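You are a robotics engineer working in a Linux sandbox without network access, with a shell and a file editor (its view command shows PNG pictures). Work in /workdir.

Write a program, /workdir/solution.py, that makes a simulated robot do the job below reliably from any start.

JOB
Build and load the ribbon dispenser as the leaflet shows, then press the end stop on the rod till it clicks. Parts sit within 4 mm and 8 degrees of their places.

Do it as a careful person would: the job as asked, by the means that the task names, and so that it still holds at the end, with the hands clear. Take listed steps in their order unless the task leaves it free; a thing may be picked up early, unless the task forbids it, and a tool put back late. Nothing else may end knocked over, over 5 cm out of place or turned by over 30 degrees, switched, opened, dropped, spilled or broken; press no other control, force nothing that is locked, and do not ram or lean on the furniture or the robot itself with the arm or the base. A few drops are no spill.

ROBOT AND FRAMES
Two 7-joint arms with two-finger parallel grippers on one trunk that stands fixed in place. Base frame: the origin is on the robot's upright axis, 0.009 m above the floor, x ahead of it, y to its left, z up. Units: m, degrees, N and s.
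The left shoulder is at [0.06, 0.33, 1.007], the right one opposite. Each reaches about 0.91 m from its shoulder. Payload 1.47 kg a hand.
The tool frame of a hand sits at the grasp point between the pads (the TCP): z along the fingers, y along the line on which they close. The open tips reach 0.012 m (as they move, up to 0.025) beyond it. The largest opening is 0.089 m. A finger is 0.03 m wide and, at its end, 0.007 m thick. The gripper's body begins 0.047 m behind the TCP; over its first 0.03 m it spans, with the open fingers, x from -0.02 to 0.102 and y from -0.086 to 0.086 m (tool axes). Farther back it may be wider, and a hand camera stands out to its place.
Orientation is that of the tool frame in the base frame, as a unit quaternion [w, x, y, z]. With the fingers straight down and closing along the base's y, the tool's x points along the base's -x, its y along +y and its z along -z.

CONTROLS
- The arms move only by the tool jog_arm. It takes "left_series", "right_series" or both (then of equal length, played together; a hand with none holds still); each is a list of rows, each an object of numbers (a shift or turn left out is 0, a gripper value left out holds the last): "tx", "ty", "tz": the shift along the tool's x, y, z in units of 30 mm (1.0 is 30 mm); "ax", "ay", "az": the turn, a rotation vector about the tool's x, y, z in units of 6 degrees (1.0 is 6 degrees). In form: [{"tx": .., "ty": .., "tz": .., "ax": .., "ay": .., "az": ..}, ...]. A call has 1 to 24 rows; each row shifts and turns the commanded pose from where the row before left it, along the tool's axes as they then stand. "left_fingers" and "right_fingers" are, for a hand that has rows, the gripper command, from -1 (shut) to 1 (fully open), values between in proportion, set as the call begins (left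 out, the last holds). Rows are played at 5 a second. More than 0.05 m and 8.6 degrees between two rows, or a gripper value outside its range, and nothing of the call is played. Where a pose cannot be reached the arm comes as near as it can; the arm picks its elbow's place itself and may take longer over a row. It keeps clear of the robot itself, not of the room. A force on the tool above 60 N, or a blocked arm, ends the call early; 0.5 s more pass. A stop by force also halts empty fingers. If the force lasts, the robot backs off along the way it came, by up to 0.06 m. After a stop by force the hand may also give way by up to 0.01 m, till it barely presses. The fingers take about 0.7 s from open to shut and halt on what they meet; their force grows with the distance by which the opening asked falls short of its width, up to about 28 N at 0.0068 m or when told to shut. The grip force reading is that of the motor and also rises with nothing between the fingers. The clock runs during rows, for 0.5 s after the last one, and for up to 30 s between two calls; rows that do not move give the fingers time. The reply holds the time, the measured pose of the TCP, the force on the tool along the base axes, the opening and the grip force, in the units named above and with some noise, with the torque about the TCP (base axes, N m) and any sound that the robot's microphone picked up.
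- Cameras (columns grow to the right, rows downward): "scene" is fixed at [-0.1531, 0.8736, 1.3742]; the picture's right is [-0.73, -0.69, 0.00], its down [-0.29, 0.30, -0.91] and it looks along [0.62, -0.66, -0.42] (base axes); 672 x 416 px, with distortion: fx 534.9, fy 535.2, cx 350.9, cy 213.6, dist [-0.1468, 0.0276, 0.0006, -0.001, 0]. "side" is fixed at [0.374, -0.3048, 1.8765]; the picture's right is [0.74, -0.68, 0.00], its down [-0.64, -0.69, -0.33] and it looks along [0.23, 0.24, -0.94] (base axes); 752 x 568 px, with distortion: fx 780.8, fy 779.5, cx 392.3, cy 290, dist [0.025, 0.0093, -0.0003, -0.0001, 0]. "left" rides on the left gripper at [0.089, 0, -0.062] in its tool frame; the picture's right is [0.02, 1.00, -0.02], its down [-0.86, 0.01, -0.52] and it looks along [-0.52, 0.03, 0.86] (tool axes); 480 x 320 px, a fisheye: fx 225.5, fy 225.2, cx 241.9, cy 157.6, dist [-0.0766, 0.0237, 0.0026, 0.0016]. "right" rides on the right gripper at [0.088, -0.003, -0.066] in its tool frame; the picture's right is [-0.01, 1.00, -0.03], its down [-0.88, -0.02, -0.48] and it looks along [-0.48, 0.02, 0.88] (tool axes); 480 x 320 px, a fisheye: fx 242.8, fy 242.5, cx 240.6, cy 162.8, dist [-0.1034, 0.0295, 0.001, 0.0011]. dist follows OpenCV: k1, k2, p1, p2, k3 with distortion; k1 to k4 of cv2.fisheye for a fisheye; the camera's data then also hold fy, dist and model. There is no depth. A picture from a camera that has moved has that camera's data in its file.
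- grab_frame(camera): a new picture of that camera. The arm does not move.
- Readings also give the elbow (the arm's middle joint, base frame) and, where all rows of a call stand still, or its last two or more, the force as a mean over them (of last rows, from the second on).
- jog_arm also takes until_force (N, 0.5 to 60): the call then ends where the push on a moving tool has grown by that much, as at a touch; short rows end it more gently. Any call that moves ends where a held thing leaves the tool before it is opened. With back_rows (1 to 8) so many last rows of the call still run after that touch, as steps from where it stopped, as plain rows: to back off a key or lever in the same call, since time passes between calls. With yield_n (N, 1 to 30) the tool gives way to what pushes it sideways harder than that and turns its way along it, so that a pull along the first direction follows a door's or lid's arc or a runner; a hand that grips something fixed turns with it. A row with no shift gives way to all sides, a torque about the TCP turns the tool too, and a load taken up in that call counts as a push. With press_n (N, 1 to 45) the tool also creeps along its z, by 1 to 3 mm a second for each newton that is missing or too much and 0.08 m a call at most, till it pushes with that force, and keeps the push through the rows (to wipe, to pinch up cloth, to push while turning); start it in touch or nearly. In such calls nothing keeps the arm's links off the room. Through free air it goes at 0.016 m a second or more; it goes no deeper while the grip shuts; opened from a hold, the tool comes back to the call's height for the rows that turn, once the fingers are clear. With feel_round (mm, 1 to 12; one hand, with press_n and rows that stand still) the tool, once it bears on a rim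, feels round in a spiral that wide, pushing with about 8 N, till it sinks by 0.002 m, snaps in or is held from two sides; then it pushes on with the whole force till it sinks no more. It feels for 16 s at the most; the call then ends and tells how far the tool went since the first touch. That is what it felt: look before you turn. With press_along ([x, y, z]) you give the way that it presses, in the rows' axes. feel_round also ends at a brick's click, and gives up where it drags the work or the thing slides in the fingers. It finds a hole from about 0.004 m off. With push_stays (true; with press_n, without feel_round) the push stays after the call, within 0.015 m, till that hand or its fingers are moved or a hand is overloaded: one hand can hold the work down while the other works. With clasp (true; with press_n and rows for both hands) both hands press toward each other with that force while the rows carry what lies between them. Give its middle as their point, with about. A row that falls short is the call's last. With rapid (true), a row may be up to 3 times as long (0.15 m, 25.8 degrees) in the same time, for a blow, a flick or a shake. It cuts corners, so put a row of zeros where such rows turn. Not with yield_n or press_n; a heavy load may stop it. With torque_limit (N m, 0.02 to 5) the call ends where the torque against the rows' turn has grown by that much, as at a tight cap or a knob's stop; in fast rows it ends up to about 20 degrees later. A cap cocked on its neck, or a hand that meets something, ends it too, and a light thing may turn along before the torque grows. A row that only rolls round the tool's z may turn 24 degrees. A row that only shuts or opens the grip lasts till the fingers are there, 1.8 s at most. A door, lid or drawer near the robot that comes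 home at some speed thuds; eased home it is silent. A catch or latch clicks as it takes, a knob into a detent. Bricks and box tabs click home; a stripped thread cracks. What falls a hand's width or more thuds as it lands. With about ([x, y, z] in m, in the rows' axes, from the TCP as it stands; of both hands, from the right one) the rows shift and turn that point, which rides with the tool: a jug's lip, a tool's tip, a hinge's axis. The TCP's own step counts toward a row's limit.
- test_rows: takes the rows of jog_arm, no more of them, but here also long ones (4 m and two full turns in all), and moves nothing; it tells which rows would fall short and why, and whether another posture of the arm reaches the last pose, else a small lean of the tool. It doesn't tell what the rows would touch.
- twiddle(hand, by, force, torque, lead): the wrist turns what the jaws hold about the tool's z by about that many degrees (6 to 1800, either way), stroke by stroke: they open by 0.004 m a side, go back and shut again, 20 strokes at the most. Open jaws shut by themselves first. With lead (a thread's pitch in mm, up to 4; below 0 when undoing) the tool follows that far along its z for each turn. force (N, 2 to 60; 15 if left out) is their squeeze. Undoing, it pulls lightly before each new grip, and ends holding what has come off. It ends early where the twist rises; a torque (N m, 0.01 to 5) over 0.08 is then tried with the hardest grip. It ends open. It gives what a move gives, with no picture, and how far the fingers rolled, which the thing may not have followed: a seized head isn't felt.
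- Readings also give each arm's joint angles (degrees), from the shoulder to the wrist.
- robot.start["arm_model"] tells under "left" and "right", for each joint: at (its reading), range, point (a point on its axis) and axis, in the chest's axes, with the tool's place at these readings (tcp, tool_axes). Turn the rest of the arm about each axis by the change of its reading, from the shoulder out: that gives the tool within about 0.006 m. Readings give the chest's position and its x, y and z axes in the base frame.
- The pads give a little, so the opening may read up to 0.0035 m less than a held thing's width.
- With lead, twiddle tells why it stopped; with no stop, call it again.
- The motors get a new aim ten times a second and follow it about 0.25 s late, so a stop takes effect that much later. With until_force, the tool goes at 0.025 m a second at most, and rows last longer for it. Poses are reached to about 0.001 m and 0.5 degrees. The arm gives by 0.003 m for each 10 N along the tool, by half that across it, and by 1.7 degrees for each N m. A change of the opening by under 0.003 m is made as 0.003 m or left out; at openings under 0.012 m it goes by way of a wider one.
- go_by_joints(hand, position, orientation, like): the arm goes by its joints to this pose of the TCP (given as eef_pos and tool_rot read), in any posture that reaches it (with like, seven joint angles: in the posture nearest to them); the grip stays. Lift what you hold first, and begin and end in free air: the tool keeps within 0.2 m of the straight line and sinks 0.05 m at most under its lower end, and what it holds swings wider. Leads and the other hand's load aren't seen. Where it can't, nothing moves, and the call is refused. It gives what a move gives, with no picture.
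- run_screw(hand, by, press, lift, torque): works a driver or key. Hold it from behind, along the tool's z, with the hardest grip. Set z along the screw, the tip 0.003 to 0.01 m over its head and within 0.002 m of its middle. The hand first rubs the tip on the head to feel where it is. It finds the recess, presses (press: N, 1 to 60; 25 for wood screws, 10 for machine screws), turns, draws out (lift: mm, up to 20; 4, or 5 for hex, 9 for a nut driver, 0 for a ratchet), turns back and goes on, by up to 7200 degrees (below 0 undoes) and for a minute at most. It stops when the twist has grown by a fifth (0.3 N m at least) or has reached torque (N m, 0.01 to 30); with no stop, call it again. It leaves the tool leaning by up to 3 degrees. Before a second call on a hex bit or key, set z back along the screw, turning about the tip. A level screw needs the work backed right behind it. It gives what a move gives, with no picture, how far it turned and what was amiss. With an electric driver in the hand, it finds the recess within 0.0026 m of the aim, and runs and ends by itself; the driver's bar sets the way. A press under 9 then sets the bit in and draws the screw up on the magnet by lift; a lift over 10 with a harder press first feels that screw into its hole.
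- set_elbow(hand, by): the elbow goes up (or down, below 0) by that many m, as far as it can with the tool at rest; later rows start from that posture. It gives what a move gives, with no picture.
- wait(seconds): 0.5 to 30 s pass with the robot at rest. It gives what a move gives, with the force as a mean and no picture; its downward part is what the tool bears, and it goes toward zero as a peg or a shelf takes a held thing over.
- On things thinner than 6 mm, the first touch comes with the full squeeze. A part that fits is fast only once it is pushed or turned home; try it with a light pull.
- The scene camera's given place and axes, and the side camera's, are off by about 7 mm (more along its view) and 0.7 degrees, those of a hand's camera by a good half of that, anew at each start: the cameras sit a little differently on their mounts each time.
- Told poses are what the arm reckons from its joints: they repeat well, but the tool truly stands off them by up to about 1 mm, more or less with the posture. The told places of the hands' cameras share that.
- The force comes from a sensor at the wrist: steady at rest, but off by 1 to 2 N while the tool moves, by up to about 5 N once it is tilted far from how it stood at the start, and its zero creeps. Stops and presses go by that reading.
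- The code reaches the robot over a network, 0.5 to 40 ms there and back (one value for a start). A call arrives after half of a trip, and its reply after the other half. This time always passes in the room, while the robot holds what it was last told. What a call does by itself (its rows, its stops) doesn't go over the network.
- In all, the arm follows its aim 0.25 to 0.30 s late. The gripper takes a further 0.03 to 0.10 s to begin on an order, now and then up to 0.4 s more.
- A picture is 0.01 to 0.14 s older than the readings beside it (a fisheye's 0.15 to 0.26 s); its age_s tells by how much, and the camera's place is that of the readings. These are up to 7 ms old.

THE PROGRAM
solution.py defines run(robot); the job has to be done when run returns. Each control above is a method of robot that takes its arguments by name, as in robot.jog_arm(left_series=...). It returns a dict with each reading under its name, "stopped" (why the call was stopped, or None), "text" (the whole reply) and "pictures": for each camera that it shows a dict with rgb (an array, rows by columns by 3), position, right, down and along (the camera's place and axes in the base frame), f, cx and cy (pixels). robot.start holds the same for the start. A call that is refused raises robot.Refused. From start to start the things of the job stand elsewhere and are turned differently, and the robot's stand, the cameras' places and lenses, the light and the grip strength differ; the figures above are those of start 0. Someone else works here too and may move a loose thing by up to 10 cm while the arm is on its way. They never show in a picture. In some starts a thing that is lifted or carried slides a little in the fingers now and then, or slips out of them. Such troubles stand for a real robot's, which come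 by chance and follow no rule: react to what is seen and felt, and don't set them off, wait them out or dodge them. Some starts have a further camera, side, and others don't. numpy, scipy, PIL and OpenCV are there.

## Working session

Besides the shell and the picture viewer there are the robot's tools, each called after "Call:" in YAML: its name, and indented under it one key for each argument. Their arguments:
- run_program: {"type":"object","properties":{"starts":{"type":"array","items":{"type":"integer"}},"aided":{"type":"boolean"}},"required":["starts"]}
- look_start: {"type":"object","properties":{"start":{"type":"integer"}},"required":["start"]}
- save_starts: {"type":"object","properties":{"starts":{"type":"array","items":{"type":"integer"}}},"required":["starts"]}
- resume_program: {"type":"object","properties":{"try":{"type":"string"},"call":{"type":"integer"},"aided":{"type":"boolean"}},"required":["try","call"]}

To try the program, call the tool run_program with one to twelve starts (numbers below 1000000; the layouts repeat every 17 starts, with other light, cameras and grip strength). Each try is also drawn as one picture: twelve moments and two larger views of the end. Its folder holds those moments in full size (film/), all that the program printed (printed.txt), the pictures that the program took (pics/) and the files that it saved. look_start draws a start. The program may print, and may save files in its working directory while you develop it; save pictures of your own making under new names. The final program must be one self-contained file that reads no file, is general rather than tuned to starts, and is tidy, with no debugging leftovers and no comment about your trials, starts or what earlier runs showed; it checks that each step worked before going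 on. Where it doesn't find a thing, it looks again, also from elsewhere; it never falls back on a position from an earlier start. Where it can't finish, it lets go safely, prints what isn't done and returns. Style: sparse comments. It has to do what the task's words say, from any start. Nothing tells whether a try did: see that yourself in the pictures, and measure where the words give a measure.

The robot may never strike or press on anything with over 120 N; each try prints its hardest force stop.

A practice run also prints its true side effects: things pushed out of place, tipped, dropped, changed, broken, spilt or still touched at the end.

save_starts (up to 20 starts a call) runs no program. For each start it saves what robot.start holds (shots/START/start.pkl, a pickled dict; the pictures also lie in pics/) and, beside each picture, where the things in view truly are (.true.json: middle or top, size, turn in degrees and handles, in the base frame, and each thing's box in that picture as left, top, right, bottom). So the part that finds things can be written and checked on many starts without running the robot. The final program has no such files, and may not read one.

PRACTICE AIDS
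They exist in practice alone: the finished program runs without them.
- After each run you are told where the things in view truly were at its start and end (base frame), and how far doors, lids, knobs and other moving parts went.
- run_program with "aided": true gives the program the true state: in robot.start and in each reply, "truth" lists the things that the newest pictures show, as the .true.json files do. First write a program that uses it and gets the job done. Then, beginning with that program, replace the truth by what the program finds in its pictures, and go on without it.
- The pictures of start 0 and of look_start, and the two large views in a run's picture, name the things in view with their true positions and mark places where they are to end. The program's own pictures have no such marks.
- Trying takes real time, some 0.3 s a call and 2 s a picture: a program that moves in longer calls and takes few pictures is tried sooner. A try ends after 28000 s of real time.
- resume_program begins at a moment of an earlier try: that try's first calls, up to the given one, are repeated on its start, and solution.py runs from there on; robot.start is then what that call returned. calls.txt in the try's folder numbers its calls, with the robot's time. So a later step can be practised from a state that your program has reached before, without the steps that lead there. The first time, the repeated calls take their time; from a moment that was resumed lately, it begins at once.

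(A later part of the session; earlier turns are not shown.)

```bash
cd /workdir && cat src/90_job.py; cat dev/rec.py dev/lab.py dev/build.sh dev/ed.py dev/resume.py dev/show.py dev/two.sh
```

```text
# ---------------------------------------------------------------- the job

class Job(Hands):
    def __init__(self, robot):
        super().__init__(Link(robot))
        self.order, self.shots = [], []

    def survey(self):
        link, cameras = self.link, [arm.camera for arm in self.link.arms]
        shots = self.look_over()
        self.scene = scene = Scene(calibrate(shots, cameras), shots)
        if len(scene.leaflet) < 12:
            raise Trouble('the leaflet was not found')
        link.page = leaflet_frame(scene.leaflet, scene.table)
        close, first = [], self.nearest_arm(scene.trays[0].centre)
        for tray, arm in zip(scene.trays, (first, first.other)):
            close.append(self.look_round(tray.centre + UP * 20, 240, arm))
            for along, bearing in ((30, 15), (130, -15)):
                shots += self.look(arm, apply(link.page, (along, 120, 0)), bearing, 50, 270)
        shots += close[0] + close[1]
        self.scene = scene = Scene(calibrate(shots, cameras), shots)
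        self.planner, link.page = Planner(link, scene), leaflet_frame(scene.leaflet, scene.table)
        scene.learn_colours(shots)
        self.order, sure = read_order(link.page, shots)
        log('order', self.order, sure, 'table', round(scene.table, 1), 'scale', round(scene.scale, 3), true_err(scene.base))  #D
        if not sure:
            raise Trouble('the leaflet could not be read')
        self.count_parts([Layers(views, tray.centre) for views, tray in zip(close, scene.trays)], shots)

    def count_parts(self, trays, shots):
        scene, everywhere = self.scene, Layers(shots)
        for name in (*HUES, 'divider', 'rod', 'stop'):
            count = 5 if name == 'divider' else 1
            for layers in (trays[name not in HUES], everywhere):
                missing = count - len(scene.named(name))
                if missing:
                    scene.parts += [match for match in scene.search(name, layers, count)[:missing] if match.rating > GOOD]
            log(' ', name, [(round(p.rating, 2), true_err(p)) for p in scene.named(name)])  #D
            if len(scene.named(name)) < count:
                raise Trouble(f'a part was not found: {name}')

    def find_label(self):
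        """Turn the base's frame so that the label is on its front."""
        scene, base = self.scene, self.scene.base
        views = [(side, arm) for side in (-1, 1) for arm in self.link.arms]
        for side, arm in sorted(views, key=lambda view: view[0] * base.pose[:3, 1] @ unit(base.centre - view[1].shoulder)):
            shots = self.look(arm, base.outer((0, side * 35, 20)), heading(-side * base.pose[:3, 1]), 50, 220)
            if shots and not self.track(base, shots):
                self.find_again(base)
                continue
            darker = label_contrast(base, side, shots, scene.parts + scene.trays)
            log('  label', side, arm.name, darker)  #D
            if darker is not None and abs(darker - 0.11) > 0.04:
                if (darker > 0.11) == (side > 0):
                    base.pose = base.pose @ turn('z', 180)
                return
        raise Trouble('the label on the base was not seen')

    def place_base(self):
        base, planner = self.scene.base, self.planner

        def make_plan():
            places = planner.base_places()[:12]
            log('  place', [(round(c, 2), p[:2, 3], round(heading(p[:3, 0]))) for c, p in places[:2]])  #D
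            plan = planner.plan(base, places, fitting_grips(base))
            if plan is NO_PLAN and places:
                swing = wrap(heading(places[0][1][:3, 0]) - heading(base.axis))
                stages = [(cost, pose @ turn('z', -swing / 2)) for cost, pose in places]
                plan = planner.plan(base, stages, fitting_grips(base))
            return plan

        self.find_label()
        for _ in range(3):
            places = planner.base_places()
            if not places:
                raise Trouble('no place was found for the base')
            if base.axis[1] < 0 and planner.work_strain(base.pose) < planner.work_strain(places[0][1]) + 1:
                return
            plan = self.take(base, make_plan)
            self.set_down(plan.arm, plan.goal)
            self.find_label()
        raise Trouble('the base did not get to its place')

    def fetch(self, part, along, arms=None):
        """Get a part into a hand that can fit it, by way of the table where need be."""
        planner, scene = self.planner, self.scene

        def make_plan():
            goal = scene.seat(along)
            plan = NO_PLAN if has_fallen(part) else planner.plan(part, [(0, goal)], fitting_grips(part), arms)
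            return planner.relay(part, goal, arms) if plan is NO_PLAN else plan

        for _ in range(3):
            if part.shape is STOP and not has_fallen(part):
                self.find_hole(part)
            plan = self.take(part, make_plan)
            if norm((plan.goal - scene.seat(along))[:3, 3]) < 1:
                return plan.arm, inv(scene.seat(along)) @ plan.goal
            self.set_down(plan.arm, plan.goal)
        raise Trouble(f'the {part.name} could not be brought within reach')

    def offset(self, part, along):
        return apply(inv(self.scene.seat(along)), part.centre)

    def is_seated(self, part, along, within, askew):
        offset, straight = self.offset(part, along), abs(part.axis @ self.scene.base.axis) > np.cos(np.radians(askew))
        if norm(offset) < 30: log('  seated?', part.name, offset, straight)  #D
        return straight and (abs(offset) < within).all()

    def fit_divider(self, along):
        scene = self.scene
        loose = [part for part in scene.named('divider') if part not in scene.fitted]
        part = min(loose, key=lambda part: norm(part.centre - scene.base.centre))
        if not self.is_seated(part, along, 3, 7):
            arm, likeness = self.fetch(part, along)
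            for sweep in (1.8, -2.5, 3, -3.5, 2):
                seat = scene.seat(along)
                self.carry(arm, seat @ likeness, 35)
                seen = self.watch(arm, apply(seat, (0, 0, 20)), [(65, 55, 240)], [seat @ likeness])
                if seen and self.slot_in(arm, along, likeness, sweep):
                    break
            else:
                raise Trouble('the divider did not go into its slot')
            self.release(arm)
            self.check(arm, part)
            if not self.is_seated(part, along, 3, 7):
                raise Trouble('the divider is not in its slot')
        scene.fitted.append(part)

    def slot_in(self, arm, along, likeness, sweep):
        """Lean the divider, draw its lower edge over the slot till it catches, right it and push it home."""
        seat, foot = self.scene.seat(along), DIVIDER_FOOT * self.scene.scale

        def pose(x, height, lean):
            return seat @ shift(x, 0, foot + height) @ turn('y', lean) @ shift(z=-foot) @ likeness

        def height():
            return apply(inv(seat), arm.held.outer((0, 0, DIVIDER_FOOT)))[2] - foot

        lean = 10 * np.sign(sweep)
        self.guide(arm, pose(0, max(height(), 30), 0))
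        self.guide(arm, pose(-sweep, 24, lean))
        self.guide(arm, pose(-sweep, 11, lean), 2, until_force=3)
        touch = height()
        self.guide(arm, pose(0.8 * sweep, touch - 2, lean), 1.5)
        self.guide(arm, pose(0.8 * sweep, touch - 3.5, 0), 1.5)
        self.guide(arm, pose(0.8 * sweep, -4, 0), 3, until_force=8)
        log('  slot', round(touch, 1), round(height(), 1), arm.read('contact_force'))  #D
        if height() < 2.5:
            return True
        self.guide(arm, pose(0, 35, 0))
        return False

    def load_reel(self, colour, along):
        scene, part = self.scene, self.scene.named(colour)[0]
        if not self.is_seated(part, along, (6, 4, 4), 10):
            arm, likeness = self.fetch(part, along)
            for _ in range(3):
                seat = scene.seat(along) @ likeness
                self.carry(arm, seat, 48)
                if not self.watch(arm, seat[:3, 3] + UP * 25, [(65, 55, 240)], [seat]):
                    continue
                seat = scene.seat(along) @ likeness
                arm.settle(shift(z=48) @ seat @ inv(arm.hold))
                self.guide(arm, shift(z=10) @ seat, until_force=4) or self.guide(arm, seat, 2, until_force=3)
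                log('  lowered', self.offset(part, along), arm.read('contact_force'))  #D
                if self.offset(part, along)[2] < 10:
                    break
                self.guide(arm, shift(z=50) @ seat)
            else:
                raise Trouble(f'the {colour} reel did not go into its bay')
            arm.move(shift(z=1) @ arm.aim)
            self.release(arm, 5)
            part.pose = seat
            self.check(arm, part)
            if not self.is_seated(part, along, (6, 4, 4), 10):
                raise Trouble(f'the {colour} reel is not in its bay')
        scene.fitted.append(part)

    def brace(self, arm, poses, opening, gap):
        """Stand the fingers `gap` outward of the easiest of these poses."""
        scene = self.scene
        outward = frame(scene.base.axis * -arm.side * gap)
        pose = min(poses, key=lambda pose: self.planner.pick_price(arm, outward @ pose, None, opening))
        self.travel(arm, shift(z=LIFT) @ outward @ pose, opening)
        arm.fingers(opening)
        if arm.move(outward @ pose, 10, until_force=5):
            raise Trouble(f'the {arm.name} hand met something beside the base')
        return pose

    def thread_rod(self):
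        scene, rod, (left, right) = self.scene, self.scene.named('rod')[0], self.link.arms
        if not self.is_seated(rod, ROD_SEAT, (6, 3, 3), 3):
            _, likeness = self.fetch(rod, ROD_SEAT, [right])
            for y, z in ((0, 0), (0, 0), (0, 2), (0, -2), (2, 0), (-2, 0)):
                start = scene.seat(BASE_END - ROD_TIP + 8) @ likeness
                if norm(rod.centre - start[:3, 3]) > 15:
                    self.carry(right, start, 30)
                self.guide(right, start, until_force=4)
                if self.watch(right, scene.seat(BASE_END + 10)[:3, 3], [(30, 10, 200), (-5, 65, 200)]) \
                        and self.push_through(shift(0, y, z) @ likeness):
                    break
            else:
                raise Trouble('the rod did not go through the holes')
            self.release(right)
            self.check(right, rod)
            if not self.is_seated(rod, ROD_SEAT, (6, 3, 3), 3):
                raise Trouble('the rod is not through the base')
        scene.fitted.append(rod)

    def push_through(self, likeness):
        """Slide the rod home while the left hand backs the base; draw it out again if it jams."""
        scene, (left, right) = self.scene, self.link.arms
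        start = scene.seat(BASE_END - ROD_TIP + 8) @ likeness
        wall = scene.seat(-BASE_END) @ shift(-16)
        backing = self.brace(left, [wall @ turn('x', roll) @ hand(180) @ shift(z=-15) for roll in (0, 10, 20)], 28, 8)
        left.move(backing, 3, until_force=3)
        right.settle(start @ inv(right.hold))
        entry = scene.seat(BASE_END)
        for axis, angle in (('y', 0), ('y', 0.8), ('y', -0.8), ('z', 0.8), ('z', -0.8)):
            def line(along):
                return entry @ turn(axis, angle) @ inv(entry) @ scene.seat(along) @ likeness

            if angle:
                self.guide(right, line(self.offset(right.held, 0)[0] / scene.scale + 8))
            self.guide(right, line(ROD_SEAT - 4), until_force=6)
            short = self.offset(right.held, ROD_SEAT)[0]
            log('  pushed', self.offset(right.held, ROD_SEAT), right.read('contact_force'), left.read('contact_force'))  #D
            if not 2 < short < 195:
                break
        if short > 2:
            self.guide(right, start)
        left.move(frame(scene.base.axis * -25) @ left.aim, 10)
        left.move(shift(z=LIFT) @ left.aim)
        return short <= 2

    def find_hole(self, stop):
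        """Turn the end stop's frame so that its hole is on the +x face."""
        views = [(end, arm) for end in (-1, 1) for arm in self.link.arms]
        for end, arm in sorted(views, key=lambda view: norm(stop.outer((view[0] * 150, 0, 0)) - view[1].shoulder)):
            shots = self.look(arm, stop.centre, heading(-end * stop.axis), 50, 190)
            if shots and not self.track(stop, shots):
                self.find_again(stop)
                continue
            darker = hole_contrast(stop, end, shots, [body for body in self.scene.bodies if body is not stop])
            log('  hole', end, arm.name, darker)  #D
            if darker is not None and abs(darker - 0.22) > 0.08:
                if (darker > 0.22) == (end < 0):
                    stop.pose = stop.pose @ turn('z', 180)
                return
        raise Trouble('the hole in the end stop was not seen')

    def press_poses(self, arm, along):
        """Poses in which the back of the shut fingers lies across the rod's line."""
        return [self.scene.seat(along) @ shift(-13 * arm.side) @ hand(90, tilt) @ shift(z=-8) for tilt in (10, 20, 30)]

    def fit_stop(self):
        scene, stop, (left, right) = self.scene, self.scene.named('stop')[0], self.link.arms
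        if not self.is_seated(stop, STOP_SEAT, (9, 4, 4), 15):
            _, likeness = self.fetch(stop, STOP_SEAT, [left])
            for y, z in ((0, 0), (0, -2), (0, 2), (2, 0), (-2, 0)):
                start = scene.seat(STOP_SEAT - 25) @ likeness
                if norm(stop.centre - start[:3, 3]) > 15:
                    self.carry(left, start, 30)
                self.guide(left, start, until_force=4)
                if self.watch(left, start[:3, 3], [(35, 60, 200)]) and self.slide_on(shift(0, y, z - 0.7) @ likeness):
                    break
            else:
                raise Trouble('the end stop did not go onto the rod')
            self.release(left)
            self.check(left, stop)
            if not self.is_seated(stop, STOP_SEAT, (9, 4, 4), 15):
                raise Trouble('the end stop is not on the rod')
        scene.fitted.append(stop)

    def slide_on(self, likeness):
        """Push the end stop over the rod's tip while the right hand backs the knob."""
        scene, (left, right) = self.scene, self.link.arms
        backing = self.brace(right, self.press_poses(right, ROD_SEAT + KNOB_END + 2), 0, 15)
        right.move(backing, 3, until_force=3)
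        start = scene.seat(STOP_SEAT - 25) @ likeness
        left.settle(scene.seat(STOP_SEAT - 18) @ likeness @ inv(left.hold))
        left.move(frame(scene.base.axis * 30) @ left.aim, 3, until_force=7)
        self.check_grip(left)
        short = (right.pose - backing)[:3, 3] @ scene.base.axis - self.offset(left.held, STOP_SEAT)[0]
        log('  slid', round(short, 1), self.offset(left.held, STOP_SEAT), right.read('contact_force'), left.read('contact_force'))  #D
        right.move(frame(scene.base.axis * 15) @ right.aim, 3)
        if short > 7:
            self.guide(left, start)
        return short <= 7

    def press(self):
        """Squeeze the end stop and the knob between the backs of both hands till the stop clicks."""
        scene, link = self.scene, self.link
        ends = {link.left: STOP_SEAT - STOP_END - 5, link.right: ROD_SEAT + KNOB_END + 2}
        for arm, along in ends.items():
            self.brace(arm, self.press_poses(arm, along), 0, 15)

        def close_in(distance, rows):
            link.follow({arm: [frame(scene.base.axis * arm.side * distance * (k + 1) / rows) @ arm.aim for k in range(rows)]
                         for arm in link.arms})
            return max(-arm.side * arm.read('contact_force') @ scene.base.axis for arm in link.arms)

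        travelled = force = 0
        while force < 50 and travelled < 100:
            force, travelled = close_in(3, 2), travelled + 3
            log('  press', travelled, round(norm((link.left.pose - link.right.pose)[:3, 3]), 1), *[x for a in link.arms for x in (a.read('contact_force'), six_of(inv(a.aim) @ a.pose))])  #D
        close_in(-travelled, travelled // 3)
        for arm in link.arms:
            arm.move(shift(z=LIFT) @ arm.aim, 15)
        self.check(link.left, scene.named('stop')[0])
        self.check(link.right, scene.named('rod')[0])

    def let_go(self):
        """Put down what the hands hold and raise them."""
        for arm in self.link.arms:
            part = arm.held
            if part and abs(arm.opening - arm.width) < 3:
                arm.move(shift(z=-120) @ arm.aim, until_force=3)
            if self.scene and arm.aim[2, 3] < self.scene.table + 100 or part:
                self.release(arm)
            if part:
                self.find_again(part)

    def steps(self):
        yield 'finding the parts and reading the leaflet', self.survey
        yield 'setting the base', self.place_base
        for slot in (2, 1, 0, -1, -2):
            yield 'fitting the dividers', functools.partial(self.fit_divider, slot * PITCH)
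        for bay, colour in enumerate(self.order):
            yield 'loading the reels', functools.partial(self.load_reel, colour, (bay - 2.5) * PITCH)
        yield 'threading the rod', self.thread_rod
        yield 'putting on the end stop', self.fit_stop
        yield 'pressing the end stop home', self.press

    def run(self):
        for title, step in self.steps():
            for tries_left in reversed(range(4)):
                try:
                    log('==', title)  #D
                    step()
                    break
                except Trouble as trouble:
                    log('TROUBLE', trouble)  #D
                    with contextlib.suppress(Trouble):
                        self.let_go()
                    if not tries_left:
                        print(f'Not done: {title} and what follows, as {trouble}.')
                        return


def run(robot):
    Job(robot).run()
import pickle, time, traceback
np.set_printoptions(precision=1, suppress=True, linewidth=250, legacy='1.25')
_log = open('log.txt', 'w'); REC = None
def log(*a):
    print(REC.n if REC else '', *a, file=_log, flush=True)
    if REC and a[0] in ('==', ' take'): REC.tag = str(a[1])[:12]
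    if REC and a[0] == '==' and REC.job.planner:
        j = REC.job; sc = j.scene
        REC.marks[REC.n] = dict(B=[(b.name, b.pose, b.scale) for b in sc.bodies], fitted=[sc.parts.index(p) for p in sc.fitted], order=j.order, page=j.link.page,
            table=sc.table, room=np.minimum(sc.dbg, 255).astype(np.uint8), arms=[(a.camera.pose, a.camera.white, a.camera.wood, a.aim) for a in j.link.arms])
def true_err(b):
    key = {'base': 'dispenser base', 'rod': 'dispenser rod', 'stop': 'end stop', 'divider': 'divider'}.get(b.name, b.name + ' ribbon reel')
    c = b.outer({'base': (0, 0, 27.9), 'divider': (0, 0, -6.45), 'rod': (2, 0, 0), 'stop': (-1.2, 0, 0)}.get(b.name, (0, 0, 0)))
    for s in REC.shots[::-1][:25]:
        T = [c - np.array(t['centre']) * 1000 for t in s['truth'] or [] if t['name'] == key]
        if T and (b.name != 'divider' or min(map(norm, T)) < 12): return min(T, key=norm)
class Rec:
    def __init__(s, robot):
        s.robot, s.start, s.Refused, s.shots, s.last, s.tag, s.n = robot, robot.start, robot.Refused, [], robot.start, '', 0; s.marks = {}
    def __getattr__(s, name):
        def call(**a):
            s.n += 1
            r = getattr(s.robot, name)(**a)
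            if name == 'grab_frame':
                d = dict(r['pictures'][a['camera']]); d.update(cam=a['camera'], tag=s.tag, truth=r.get('truth'), call=s.n,
                    read={k: v for k, v in s.last.items() if k not in ('pictures', 'text', 'truth')})
                sc = s.job.scene
                d['belief'] = [(b.name, b.pose, b.scale) for b in sc.bodies] if sc else []
                d['cams'] = {a.name: (a.camera.pose, a.camera.white, a.camera.wood) for a in s.job.link.arms}
                s.shots.append(d)
            else:
                s.last = r
                x = [k for k in r if 'reach' in k or 'approached' in k]
                if r.get('heard'): x.append(r['heard'])
                if r['stopped'] and 'as much as was asked' not in r['stopped']: x.append(r['stopped'])
                if x: log('  !', name, x)
            return r
        return call
def run(robot):
    global REC
    REC = Rec(robot); t = time.time()
    try:
        REC.job = Job(REC)
        if 'MARK' in globals(): restore(REC.job)
        REC.job.run()
    except Exception:
        log(traceback.format_exc()); print('CRASH')
    finally:
        log('END real', round(time.time() - t), 'cpu', round(time.process_time())); pickle.dump(REC.shots, open('shots.pkl', 'wb')); pickle.dump(REC.marks, open('marks.pkl', 'wb'))
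def restore(j):
    import base64, zlib
    m = pickle.loads(zlib.decompress(base64.b64decode(MARK))); sc = j.scene = Scene.__new__(Scene); REC.n = m['n']
    B = [Body(SHAPES[n] if n else TRAYS[k - 1], p, s, n) for k, (n, p, s) in enumerate(m['B'])]
    sc.base, sc.trays, sc.parts, sc.table, sc.scale, sc.dbg = B[0], B[1:3], B[3:], m['table'], B[0].scale, m['room'].astype(np.float32)
    sc.fitted = [sc.parts[k] for k in m['fitted']]; L = Layers([]); sc.room = lambda p: sample(sc.dbg, L.cells(p)[None])[0]
    j.order, j.link.page, j.planner = m['order'], m['page'], Planner(j.link, sc)
    for a, x in zip(j.link.arms, m['arms']): a.camera.pose, a.camera.white, a.camera.wood, a.aim = x
    steps = j.steps; j.steps = lambda: list(steps())[(2 + len(sc.fitted) if sc.fitted else 1):]
import glob,pickle,time,sys
def log(*a): print(*a)
def true_err(b): return None
exec(compile(''.join(open(f).read() for f in sorted(glob.glob('/workdir/src/*.py'))),'/workdir/dev/all.py','exec'))
open('/workdir/dev/all.py','w').write(''.join(open(f).read() for f in sorted(glob.glob('/workdir/src/*.py'))))
np.set_printoptions(precision=2,suppress=True,linewidth=170)
cv2.setNumThreads(1)
def tcp_of(r,h):
    q=r[h+'_tool_rot']; return frame(np.array(r[h+'_eef_pos'])*1000,Rotation.from_quat([*q[1:],q[0]]).as_matrix())
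_g={}
def gshape(w):
    w=round(w)
    if w not in _g: _g[w]=gripper_shape(w)
    return _g[w]
def load(run,idx=None):
    D=pickle.load(open(f'/workdir/runs/{run}/shots.pkl','rb')); cams={h:Camera() for h in('left','right')}; S=[]
    for i,d in enumerate(D):
        if idx is not None and i not in idx: continue
        s=Shot(d,cams[d['cam']],[Body(gshape(d['read'][h+'_gripper_width']*1000),tcp_of(d['read'],h)) for h in cams]); s.d=d; s.i=i; s.tag=d['tag']; S.append(s)
    return S,cams
def truth_bodies(S):
    out=[]
    T=[t for s in S for t in s.d['truth'] or []]; sc=[t['size'][0]/.198 for t in T if t['name']=='dispenser base']; sc=sc[0] if sc else 1
    for t in T:
        b=truth_body(t,sc)
        if b and not any(o.name==b.name and (b.name!='divider' or norm(o.centre-b.centre)<8) for o in out): out.append(b)
    return out
def truth_body(t,sc):
    c=np.array(t['centre'])*1000.; n=t['name']; y=t['yaw']; z0=t['foot_top_z'][0]*1000
    if n=='dispenser base': b=Body(BASE,frame([c[0],c[1],(z0+c[2]-28*sc)/2],turn('z',y)),sc,'base')
    elif n=='divider': b=Body(DIVIDER,frame(c+[0,0,-(DIVIDER_FOOT+DIVIDER_TOP)/2*sc],turn('z',y)),sc,'divider')
    elif 'ribbon' in n: b=Body(REEL,frame(c,turn('z',y)),sc,n.split()[0])
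    elif n=='dispenser rod': b=Body(ROD,frame(c,turn('z',y)),sc,'rod')
    elif n=='end stop': b=Body(STOP,frame(c,turn('z',y)),sc,'stop')
    elif 'tray' in n: b=Body(TRAYS[n!='reel tray'],frame([c[0],c[1],z0],turn('z',y)),sc,n)
    else: return None
    b.t=t; return b
def draw(s,B,k=3,box=None,dots=True,found=False):
    im=cv2.resize(s.rgb[:,:,::-1],None,fx=k,fy=k,interpolation=cv2.INTER_CUBIC); allp=[]
    for b in B:
        p,t=s.outline(b,[o for o in B if o is not b])
        if len(p)==0: continue
        uv=s.project(p); allp.append(uv)
        if dots:
            for u in (uv+.5)*k-.5: cv2.circle(im,(int(round(u[0])),int(round(u[1]))),1,(255,0,0),-1)
    if box:
        c=(np.vstack(allp[:1]).min(0)+np.vstack(allp[:1]).max(0))/2*k if allp else np.array([240,160])*k
        im=cv2.getRectSubPix(im,box,(float(int(c[0]))+.5,float(int(c[1]))+.5))
    cv2.putText(im,f'{getattr(s,"i","")} {getattr(s,"tag","")}',(4,16),0,.5,(0,0,255),1)
    return im
def sheet(ims,n,name='a'):
    ims=list(ims)
    while len(ims)%n: ims.append(ims[0]*0)
    cv2.imwrite(f'/workdir/v/{name}.png',np.vstack([np.hstack(ims[i:i+n]) for i in range(0,len(ims),n)]))
R12=[f'012_start{n}' for n in (20,21,22,23,24,25,26,27,28,29,32,35)]
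R13=['013_start21','013_start26','013_start27']
def survey(run):
    S,cams=load(run,list(range(13))+[15,16,17,21] if run[:3]=='012' else list(range(25)))
    f=f'/tmp/cal_{run}.pkl'
    try: P,cloud=pickle.load(open(f,'rb'))
    except Exception: cloud=calibrate(S,list(cams.values())); P=[c.pose for c in cams.values()]; pickle.dump((P,cloud),open(f,'wb'))
    for c,p in zip(cams.values(),P): c.pose=p
    return S,cams,cloud
def scene_of(run):
    S,cams,cloud=survey(run); f=f'/tmp/sc_{run}.pkl'
    try:
        d=pickle.load(open(f,'rb')); sc=Scene.__new__(Scene); sc.parts=[]; sc.base=Body(BASE,*d[0],'base'); sc.trays=[Body(s,*x) for s,x in zip(TRAYS,d[1:])]; sc.table=sc.base.centre[2]; sc.scale=sc.base.scale; sc.leaflet=sc.find_leaflet(cloud)
    except FileNotFoundError:
        sc=Scene(cloud,[s for s in S if s.tag=='survey']); pickle.dump([(b.pose,b.scale) for b in sc.bodies],open(f,'wb'))
    sc.learn_colours(S); return S,cams,sc
def replay(run,calls=None):
    """shots with the cameras and beliefs that the program had"""
    D=pickle.load(open(f'/workdir/runs/{run}/shots.pkl','rb')); S=[]; cams={h:Camera() for h in('left','right')}
    for h,c in cams.items(): c.pose,c.white,c.wood=D[-1]['cams'][h]
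    shapes={**SHAPES}
    for i,d in enumerate(D):
        if calls is not None and not any(a<=d['call']<=b for a,b in [c if isinstance(c,tuple) else (c,c) for c in calls]): continue
        s=Shot(d,cams[d['cam']],[Body(gshape(d['read'][h+'_gripper_width']*1000),tcp_of(d['read'],h)) for h in cams]); s.d=d; s.i=d['call']; s.tag=d['tag']
        s.B=[Body(shapes[n] if n else TRAYS[k-1],p,sc,n) for k,(n,p,sc) in enumerate(d['belief'])]
        s.T=[b for b in (truth_body(t,s.B[0].scale if s.B else 1) for t in d['truth'] or []) if b]
        s.tcp=tcp_of(d['read'],d['cam']); S.append(s)
    return S
def nm(L,n): return [b for b in L if b.name==n][0]
def scene_from(B):
    sc=Scene.__new__(Scene); sc.base,sc.trays,sc.parts,sc.fitted=B[0],B[1:3],B[3:],[]; sc.table=B[0].centre[2]; sc.scale=B[0].scale; sc.room=lambda p:np.full(len(p),60.); return sc
cd /workdir
if [ "$1" = final ]; then cat src/*.py | grep -v '#D$' > solution.py; else cat src/*.py dev/rec.py $1 > solution.py; fi
python -m py_compile solution.py && wc -l solution.py
def sub(p,old,new,count=1):
    p='/workdir/src/'+p+'.py' if '/' not in p else p
    s=open(p).read(); assert s.count(old)>=1,('missing',old[:60]); assert count!=1 or s.count(old)==1,('many',old[:60])
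    open(p,'w').write(s.replace(old,new))
def between(p,a,b,new):
    p='/workdir/src/'+p+'.py' if '/' not in p else p
    s=open(p).read(); i=s.index(a); j=s.index(b,i+1) if b else len(s)
    open(p,'w').write(s[:i]+new+s[j:])
"""python dev/resume.py RUN [CALL]: builds solution.py that continues from that checkpoint"""
import sys,pickle,zlib,base64,os
M=pickle.load(open(f'/workdir/runs/{sys.argv[1]}/marks.pkl','rb')); print({k:len(m['fitted']) for k,m in M.items()})
n=int(sys.argv[2]); m=M[n]; m['n']=n
open('/tmp/mark.py','w').write('MARK = %r\n'%base64.b64encode(zlib.compress(pickle.dumps(m))).decode()+(open(sys.argv[3]).read() if len(sys.argv)>3 else ''))
os.system('bash /workdir/dev/build.sh /tmp/mark.py')
"""python dev/show.py RUN scale ncols a-b c ...  (pictures by call number, beliefs drawn with d)"""
exec(open('/workdir/dev/lab.py').read())
dots='d' in sys.argv; A=[a for a in sys.argv[4:] if a!='d']
S=replay(sys.argv[1],[tuple(map(int,a.split('-'))) if '-' in a else int(a) for a in A])
sheet([draw(s,s.B if dots else [],float(sys.argv[2])) for s in S],int(sys.argv[3])); print([s.i for s in S])
export OMP_NUM_THREADS=1 OPENBLAS_NUM_THREADS=1; python $1 0 > /tmp/o0 2>&1 & python $1 1; wait; cat /tmp/o0
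```

```bash
cd /workdir && ls runs | tail -30 && ls runs/016_start13 && ls start0/pics && grep -v '  track' runs/016_start13/log.txt | cut -c1-190 | tail -75
```

```text
009_start13
010_start13
011_start13
012_start20
012_start21
012_start22
012_start23
012_start24
012_start25
012_start26
012_start27
012_start28
012_start29
012_start32
012_start35
013_start20
013_start21
013_start23
013_start26
013_start27
013_start29
013_start33
013_start34
014_start0
014_start13
015_start0
016_start0
016_start13
016_start14
016_start8
calls.txt
film
film.png
log.txt
marks.pkl
pics
printed.txt
shots.pkl
solution.py
000_left.json
000_left.png
000_right.json
000_right.png
000_scene.json
000_scene.png
000_side.json
000_side.png
1283   press 15 272.9 [-0.4  0.6 -0.6] [ 0.3  0.6 -0.4  0.1  0.2  0. ] [ 0.3  0.1 -0.5] [ 0.3  0.3  0.3  0.1 -0.2  0. ]
1284   press 18 267.0 [-0.6  0.6 -0.3] [ 0.3  0.2 -0.5  0.1  0.2  0. ] [-0.4  0.1 -0.8] [-0.7  0.   0.3  0.1 -0.2  0. ]
1285   press 21 261.8 [-0.8  0.5 -0.1] [ 0.4 -0.1 -0.2  0.1  0.1  0. ] [-0.1 -0.3 -0.6] [-0.   0.5 -0.1  0.1 -0.2  0. ]
1286   press 24 254.9 [-0.6  0.5  0.1] [0.2 0.1 0.1 0.1 0.1 0. ] [ 0.1 -0.2 -0.7] [ 0.6 -0.1 -0.4  0.1 -0.2  0. ]
1287   press 27 249.9 [-0.7  0.5 -0.1] [-0.  -0.4  0.3  0.1  0.1  0. ] [ 0.1  0.  -0.6] [ 0.1  0.4 -0.1  0.1 -0.2  0. ]
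1288   press 30 244.0 [-0.9  0.6 -0.2] [-0.1  0.5 -0.1  0.1  0.1  0. ] [-0.9 -2.8  0.5] [ 0.1  1.4 -0.3 -0.1 -0.2 -0. ]
1289   press 33 242.9 [-1.   3.2 -0.1] [ 0.7 -2.2  0.1  0.1  0.1 -0.1] [-0.8 -5.2  0.1] [ 0.   3.5 -0.2 -0.1 -0.2  0.1]
1290   press 36 242.4 [-1.3  6.7  0.7] [ 1.2 -5.1  0.2  0.3  0.1 -0.3] [-1.7 -8.5  1.1] [ 0.3  6.1 -0.2 -0.3 -0.2  0.4]
1291   press 39 241.6 [-1.9 10.1  1.5] [ 2.  -7.8  0.2  0.6  0.1 -0.4] [ -2.9 -11.4   1.9] [ 0.7  8.7 -0.3 -0.5 -0.4  0.5]
1292   press 42 241.1 [-2.8 12.6  2.6] [  2.9 -10.7   0.4   0.8   0.1  -0.6] [ -1.9 -14.3   1.8] [ 0.7 11.3 -0.3 -0.6 -0.2  0.8]
1293   press 45 240.7 [-2.  15.2  2.8] [  3.3 -13.5   0.4   1.1   0.1  -0.8] [ -3.8 -17.7   3. ] [ 1.  14.  -0.3 -0.8 -0.3  1. ]
1294   press 48 240.5 [-3.  17.7  3.9] [  3.7 -16.5   0.6   1.3   0.1  -1. ] [ -3.1 -20.    3. ] [ 1.2 16.8 -0.2 -1.  -0.3  1.2]
1295   press 51 240.0 [-3.5 21.2  5.1] [  4.7 -19.3   0.7   1.5   0.1  -1.2] [ -3.7 -22.2   3.4] [ 1.4 19.5 -0.2 -1.1 -0.3  1.4]
1296   press 54 239.8 [-3.1 23.7  5.5] [  4.9 -22.1   0.8   1.7   0.1  -1.5] [ -3.7 -24.7   3.6] [ 1.8 22.5 -0.  -1.4 -0.3  1.6]
1297   press 57 230.8 [-3.3 23.5  5.5] [  4.5 -21.9   0.9   1.7   0.1  -1.3] [ -2.6 -22.2   2.8] [ 1.9 19.8  0.1 -1.2 -0.2  1.7]
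1298   press 60 230.1 [-4.6 27.1  5.7] [  5.8 -24.4   0.9   1.9   0.1  -1.6] [ -4.  -25.5   3.9] [ 2.4 22.5  0.2 -1.5 -0.2  2.1]
1299   press 63 230.0 [-5.  29.8  6.6] [  6.2 -27.2   1.    2.1   0.1  -1.8] [ -3.6 -28.    4. ] [ 2.6 25.6  0.1 -1.7 -0.2  2.1]
1300   press 66 229.4 [-5.  33.   7.5] [  7.2 -29.9   1.1   2.3   0.1  -2. ] [ -4.2 -30.6   4.3] [ 2.8 28.3  0.3 -1.9 -0.2  2.4]
1301   press 69 228.7 [-5.  35.8  7.9] [  7.2 -32.8   1.1   2.4   0.2  -2.1] [ -5.2 -34.2   5.5] [ 2.8 30.7  0.5 -2.1 -0.2  2.7]
1302   press 72 229.2 [-6.2 39.5  9.6] [  7.7 -35.6   1.2   2.7   0.2  -2.2] [ -5.2 -37.2   5.8] [ 3.5 34.5  0.6 -2.3 -0.2  2.9]
1303   ! jog_arm ['stopped in row 2 (left hand): the arm was blocked (hand on something outside); the commanded pose is now the measured one']
1303   press 75 233.3 [-2.3  3.9  1.5] [ 0.  0.  0.  0.  0. -0.] [-1.6 -3.5  1.2] [ 0. -0.  0.  0. -0. -0.]
1304   press 78 232.8 [-2.4  6.5  1.2] [ 1.2 -2.7  0.7 -0.1 -0.1 -0. ] [-1.5 -6.4  0.8] [ 0.4  2.8  0.3  0.1 -0.1  0. ]
1305   press 81 232.2 [-2.2  9.5  2. ] [ 2.  -5.3  1.   0.  -0.1 -0.2] [-2.7 -9.7  1.6] [ 1.6  5.4  0.4 -0.1 -0.1  0.2]
1306   press 84 231.9 [-2.1 12.4  3. ] [ 2.2 -8.2  1.2  0.2 -0.1 -0.4] [ -2.7 -12.4   2. ] [ 1.8  8.1  0.6 -0.3 -0.1  0.5]
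1307   press 87 231.4 [-2.6 15.3  3.4] [  2.7 -11.    1.5   0.4  -0.1  -0.7] [ -3.6 -14.7   2.3] [ 2.1 10.8  0.8 -0.4 -0.1  0.8]
1308   press 90 231.2 [-4.  18.   4.3] [  3.2 -14.1   1.7   0.6  -0.2  -0.7] [ -3.6 -18.2   2.9] [ 2.4 13.5  0.9 -0.7 -0.1  1. ]
1309   press 93 230.7 [-3.8 21.6  4.7] [  5.  -16.7   2.1   0.9  -0.1  -1. ] [ -2.6 -20.6   2.7] [ 2.6 16.2  1.  -0.8 -0.1  1.2]
1310   press 96 230.4 [-3.2 24.1  4.8] [  5.2 -19.6   2.4   0.9  -0.2  -1.2] [ -3.6 -23.1   3.8] [ 2.8 19.   1.1 -1.  -0.1  1.4]
1311   press 99 229.5 [-4.1 27.6  6.6] [  5.9 -22.    2.6   1.2  -0.2  -1.3] [ -5.3 -26.2   4.9] [ 3.2 21.5  1.2 -1.3 -0.2  1.7]
1312   press 102 229.1 [-4.1 30.4  7.2] [  6.9 -24.8   3.    1.4  -0.2  -1.5] [ -4.4 -28.7   4.9] [ 3.5 24.3  1.5 -1.5 -0.1  2.1]
1327 swing refused left [ 73.5 348.2 886.8]
1328   ! jog_arm ['left hand out of reach, approached as far as the arm can']
1329   ! jog_arm ['left hand out of reach, approached as far as the arm can']
1330   ! jog_arm ['left hand out of reach, approached as far as the arm can']
1331   ! jog_arm ['left hand out of reach, approached as far as the arm can']
1332   ! jog_arm ['left hand out of reach, approached as far as the arm can']
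1333   ! jog_arm ['left hand out of reach, approached as far as the arm can']
1333   off goal left [ 68.7 -88.3  64.5 -42.6   8.2  43. ] None
1334   ! jog_arm ['left hand out of reach, approached as far as the arm can']
1335   ! jog_arm ['left hand out of reach, approached as far as the arm can']
1336   ! jog_arm ['left hand out of reach, approached as far as the arm can']
1336   off goal left [ 68.7 -88.3  64.5 -42.6   8.2  43. ] None
1337   ! jog_arm ['left hand out of reach, approached as far as the arm can']
1338   ! jog_arm ['left hand out of reach, approached as far as the arm can']
1339   ! jog_arm ['left hand out of reach, approached as far as the arm can']
1342 swing refused left [ 40.5 419.5 881.1]
1343   ! jog_arm ['left hand out of reach, approached as far as the arm can']
1344   ! jog_arm ['left hand out of reach, approached as far as the arm can']
1345   ! jog_arm ['left hand out of reach, approached as far as the arm can']
1346   ! jog_arm ['left hand out of reach, approached as far as the arm can']
1347   ! jog_arm ['left hand out of reach, approached as far as the arm can']
1348   ! jog_arm ['left hand out of reach, approached as far as the arm can']
1348   off goal left [  57.4 -160.5  109.9  -54.3    7.1   28.2] None
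1349   ! jog_arm ['left hand out of reach, approached as far as the arm can']
1350   ! jog_arm ['left hand out of reach, approached as far as the arm can']
1351   ! jog_arm ['left hand out of reach, approached as far as the arm can']
1351   off goal left [  57.4 -160.5  109.9  -54.3    7.1   28.2] None
1352   ! jog_arm ['left hand out of reach, approached as far as the arm can']
1353   ! jog_arm ['left hand out of reach, approached as far as the arm can']
1354   ! jog_arm ['left hand out of reach, approached as far as the arm can']
1356   find again stop [(0.33, array([-10. , 306.9, 727.9]), False), (0.22, array([-29. , 329.4, 743. ]), False), (0.19, array([ 10.9, 311.5, 732.1]), False), (0.1, array([155.1, 315.2, 732.
1361 swing refused left [ 91.2 352.2 954.4]
1362   ! jog_arm ['left hand out of reach, approached as far as the arm can']
1363   ! jog_arm ['left hand out of reach, approached as far as the arm can']
1363   off goal left [ 58.4 -95.   81.9 -51.    6.9  52.6] None
1364   ! jog_arm ['left hand out of reach, approached as far as the arm can']
1364   off goal left [ 58.4 -95.1  81.9 -51.    6.9  52.6] None
1365   ! jog_arm ['left hand out of reach, approached as far as the arm can']
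1371   find again stop [(0.27, array([-11.1, 306.5, 730.4]), False), (0.22, array([-147.3,  252.3,  742.1]), False), (0.2, array([-148.7,  313.6,  740. ]), False), (0.19, array([-149.4,  293
1382 swing refused left [463.7 230.  940.8]
1399 swing refused right [ 463.7 -230.   940.8]
1409   find again stop [(0.26, array([753.1, 545.4, 747.2]), True), (0.22, array([453.7, 348.7, 748.1]), False), (0.21, array([437.7, 348.9, 739.4]), True), (0.2, array([621.8, 109.2, 737.2]
1409 TROUBLE the stop was not found
1409 END real 1682 cpu 87
```

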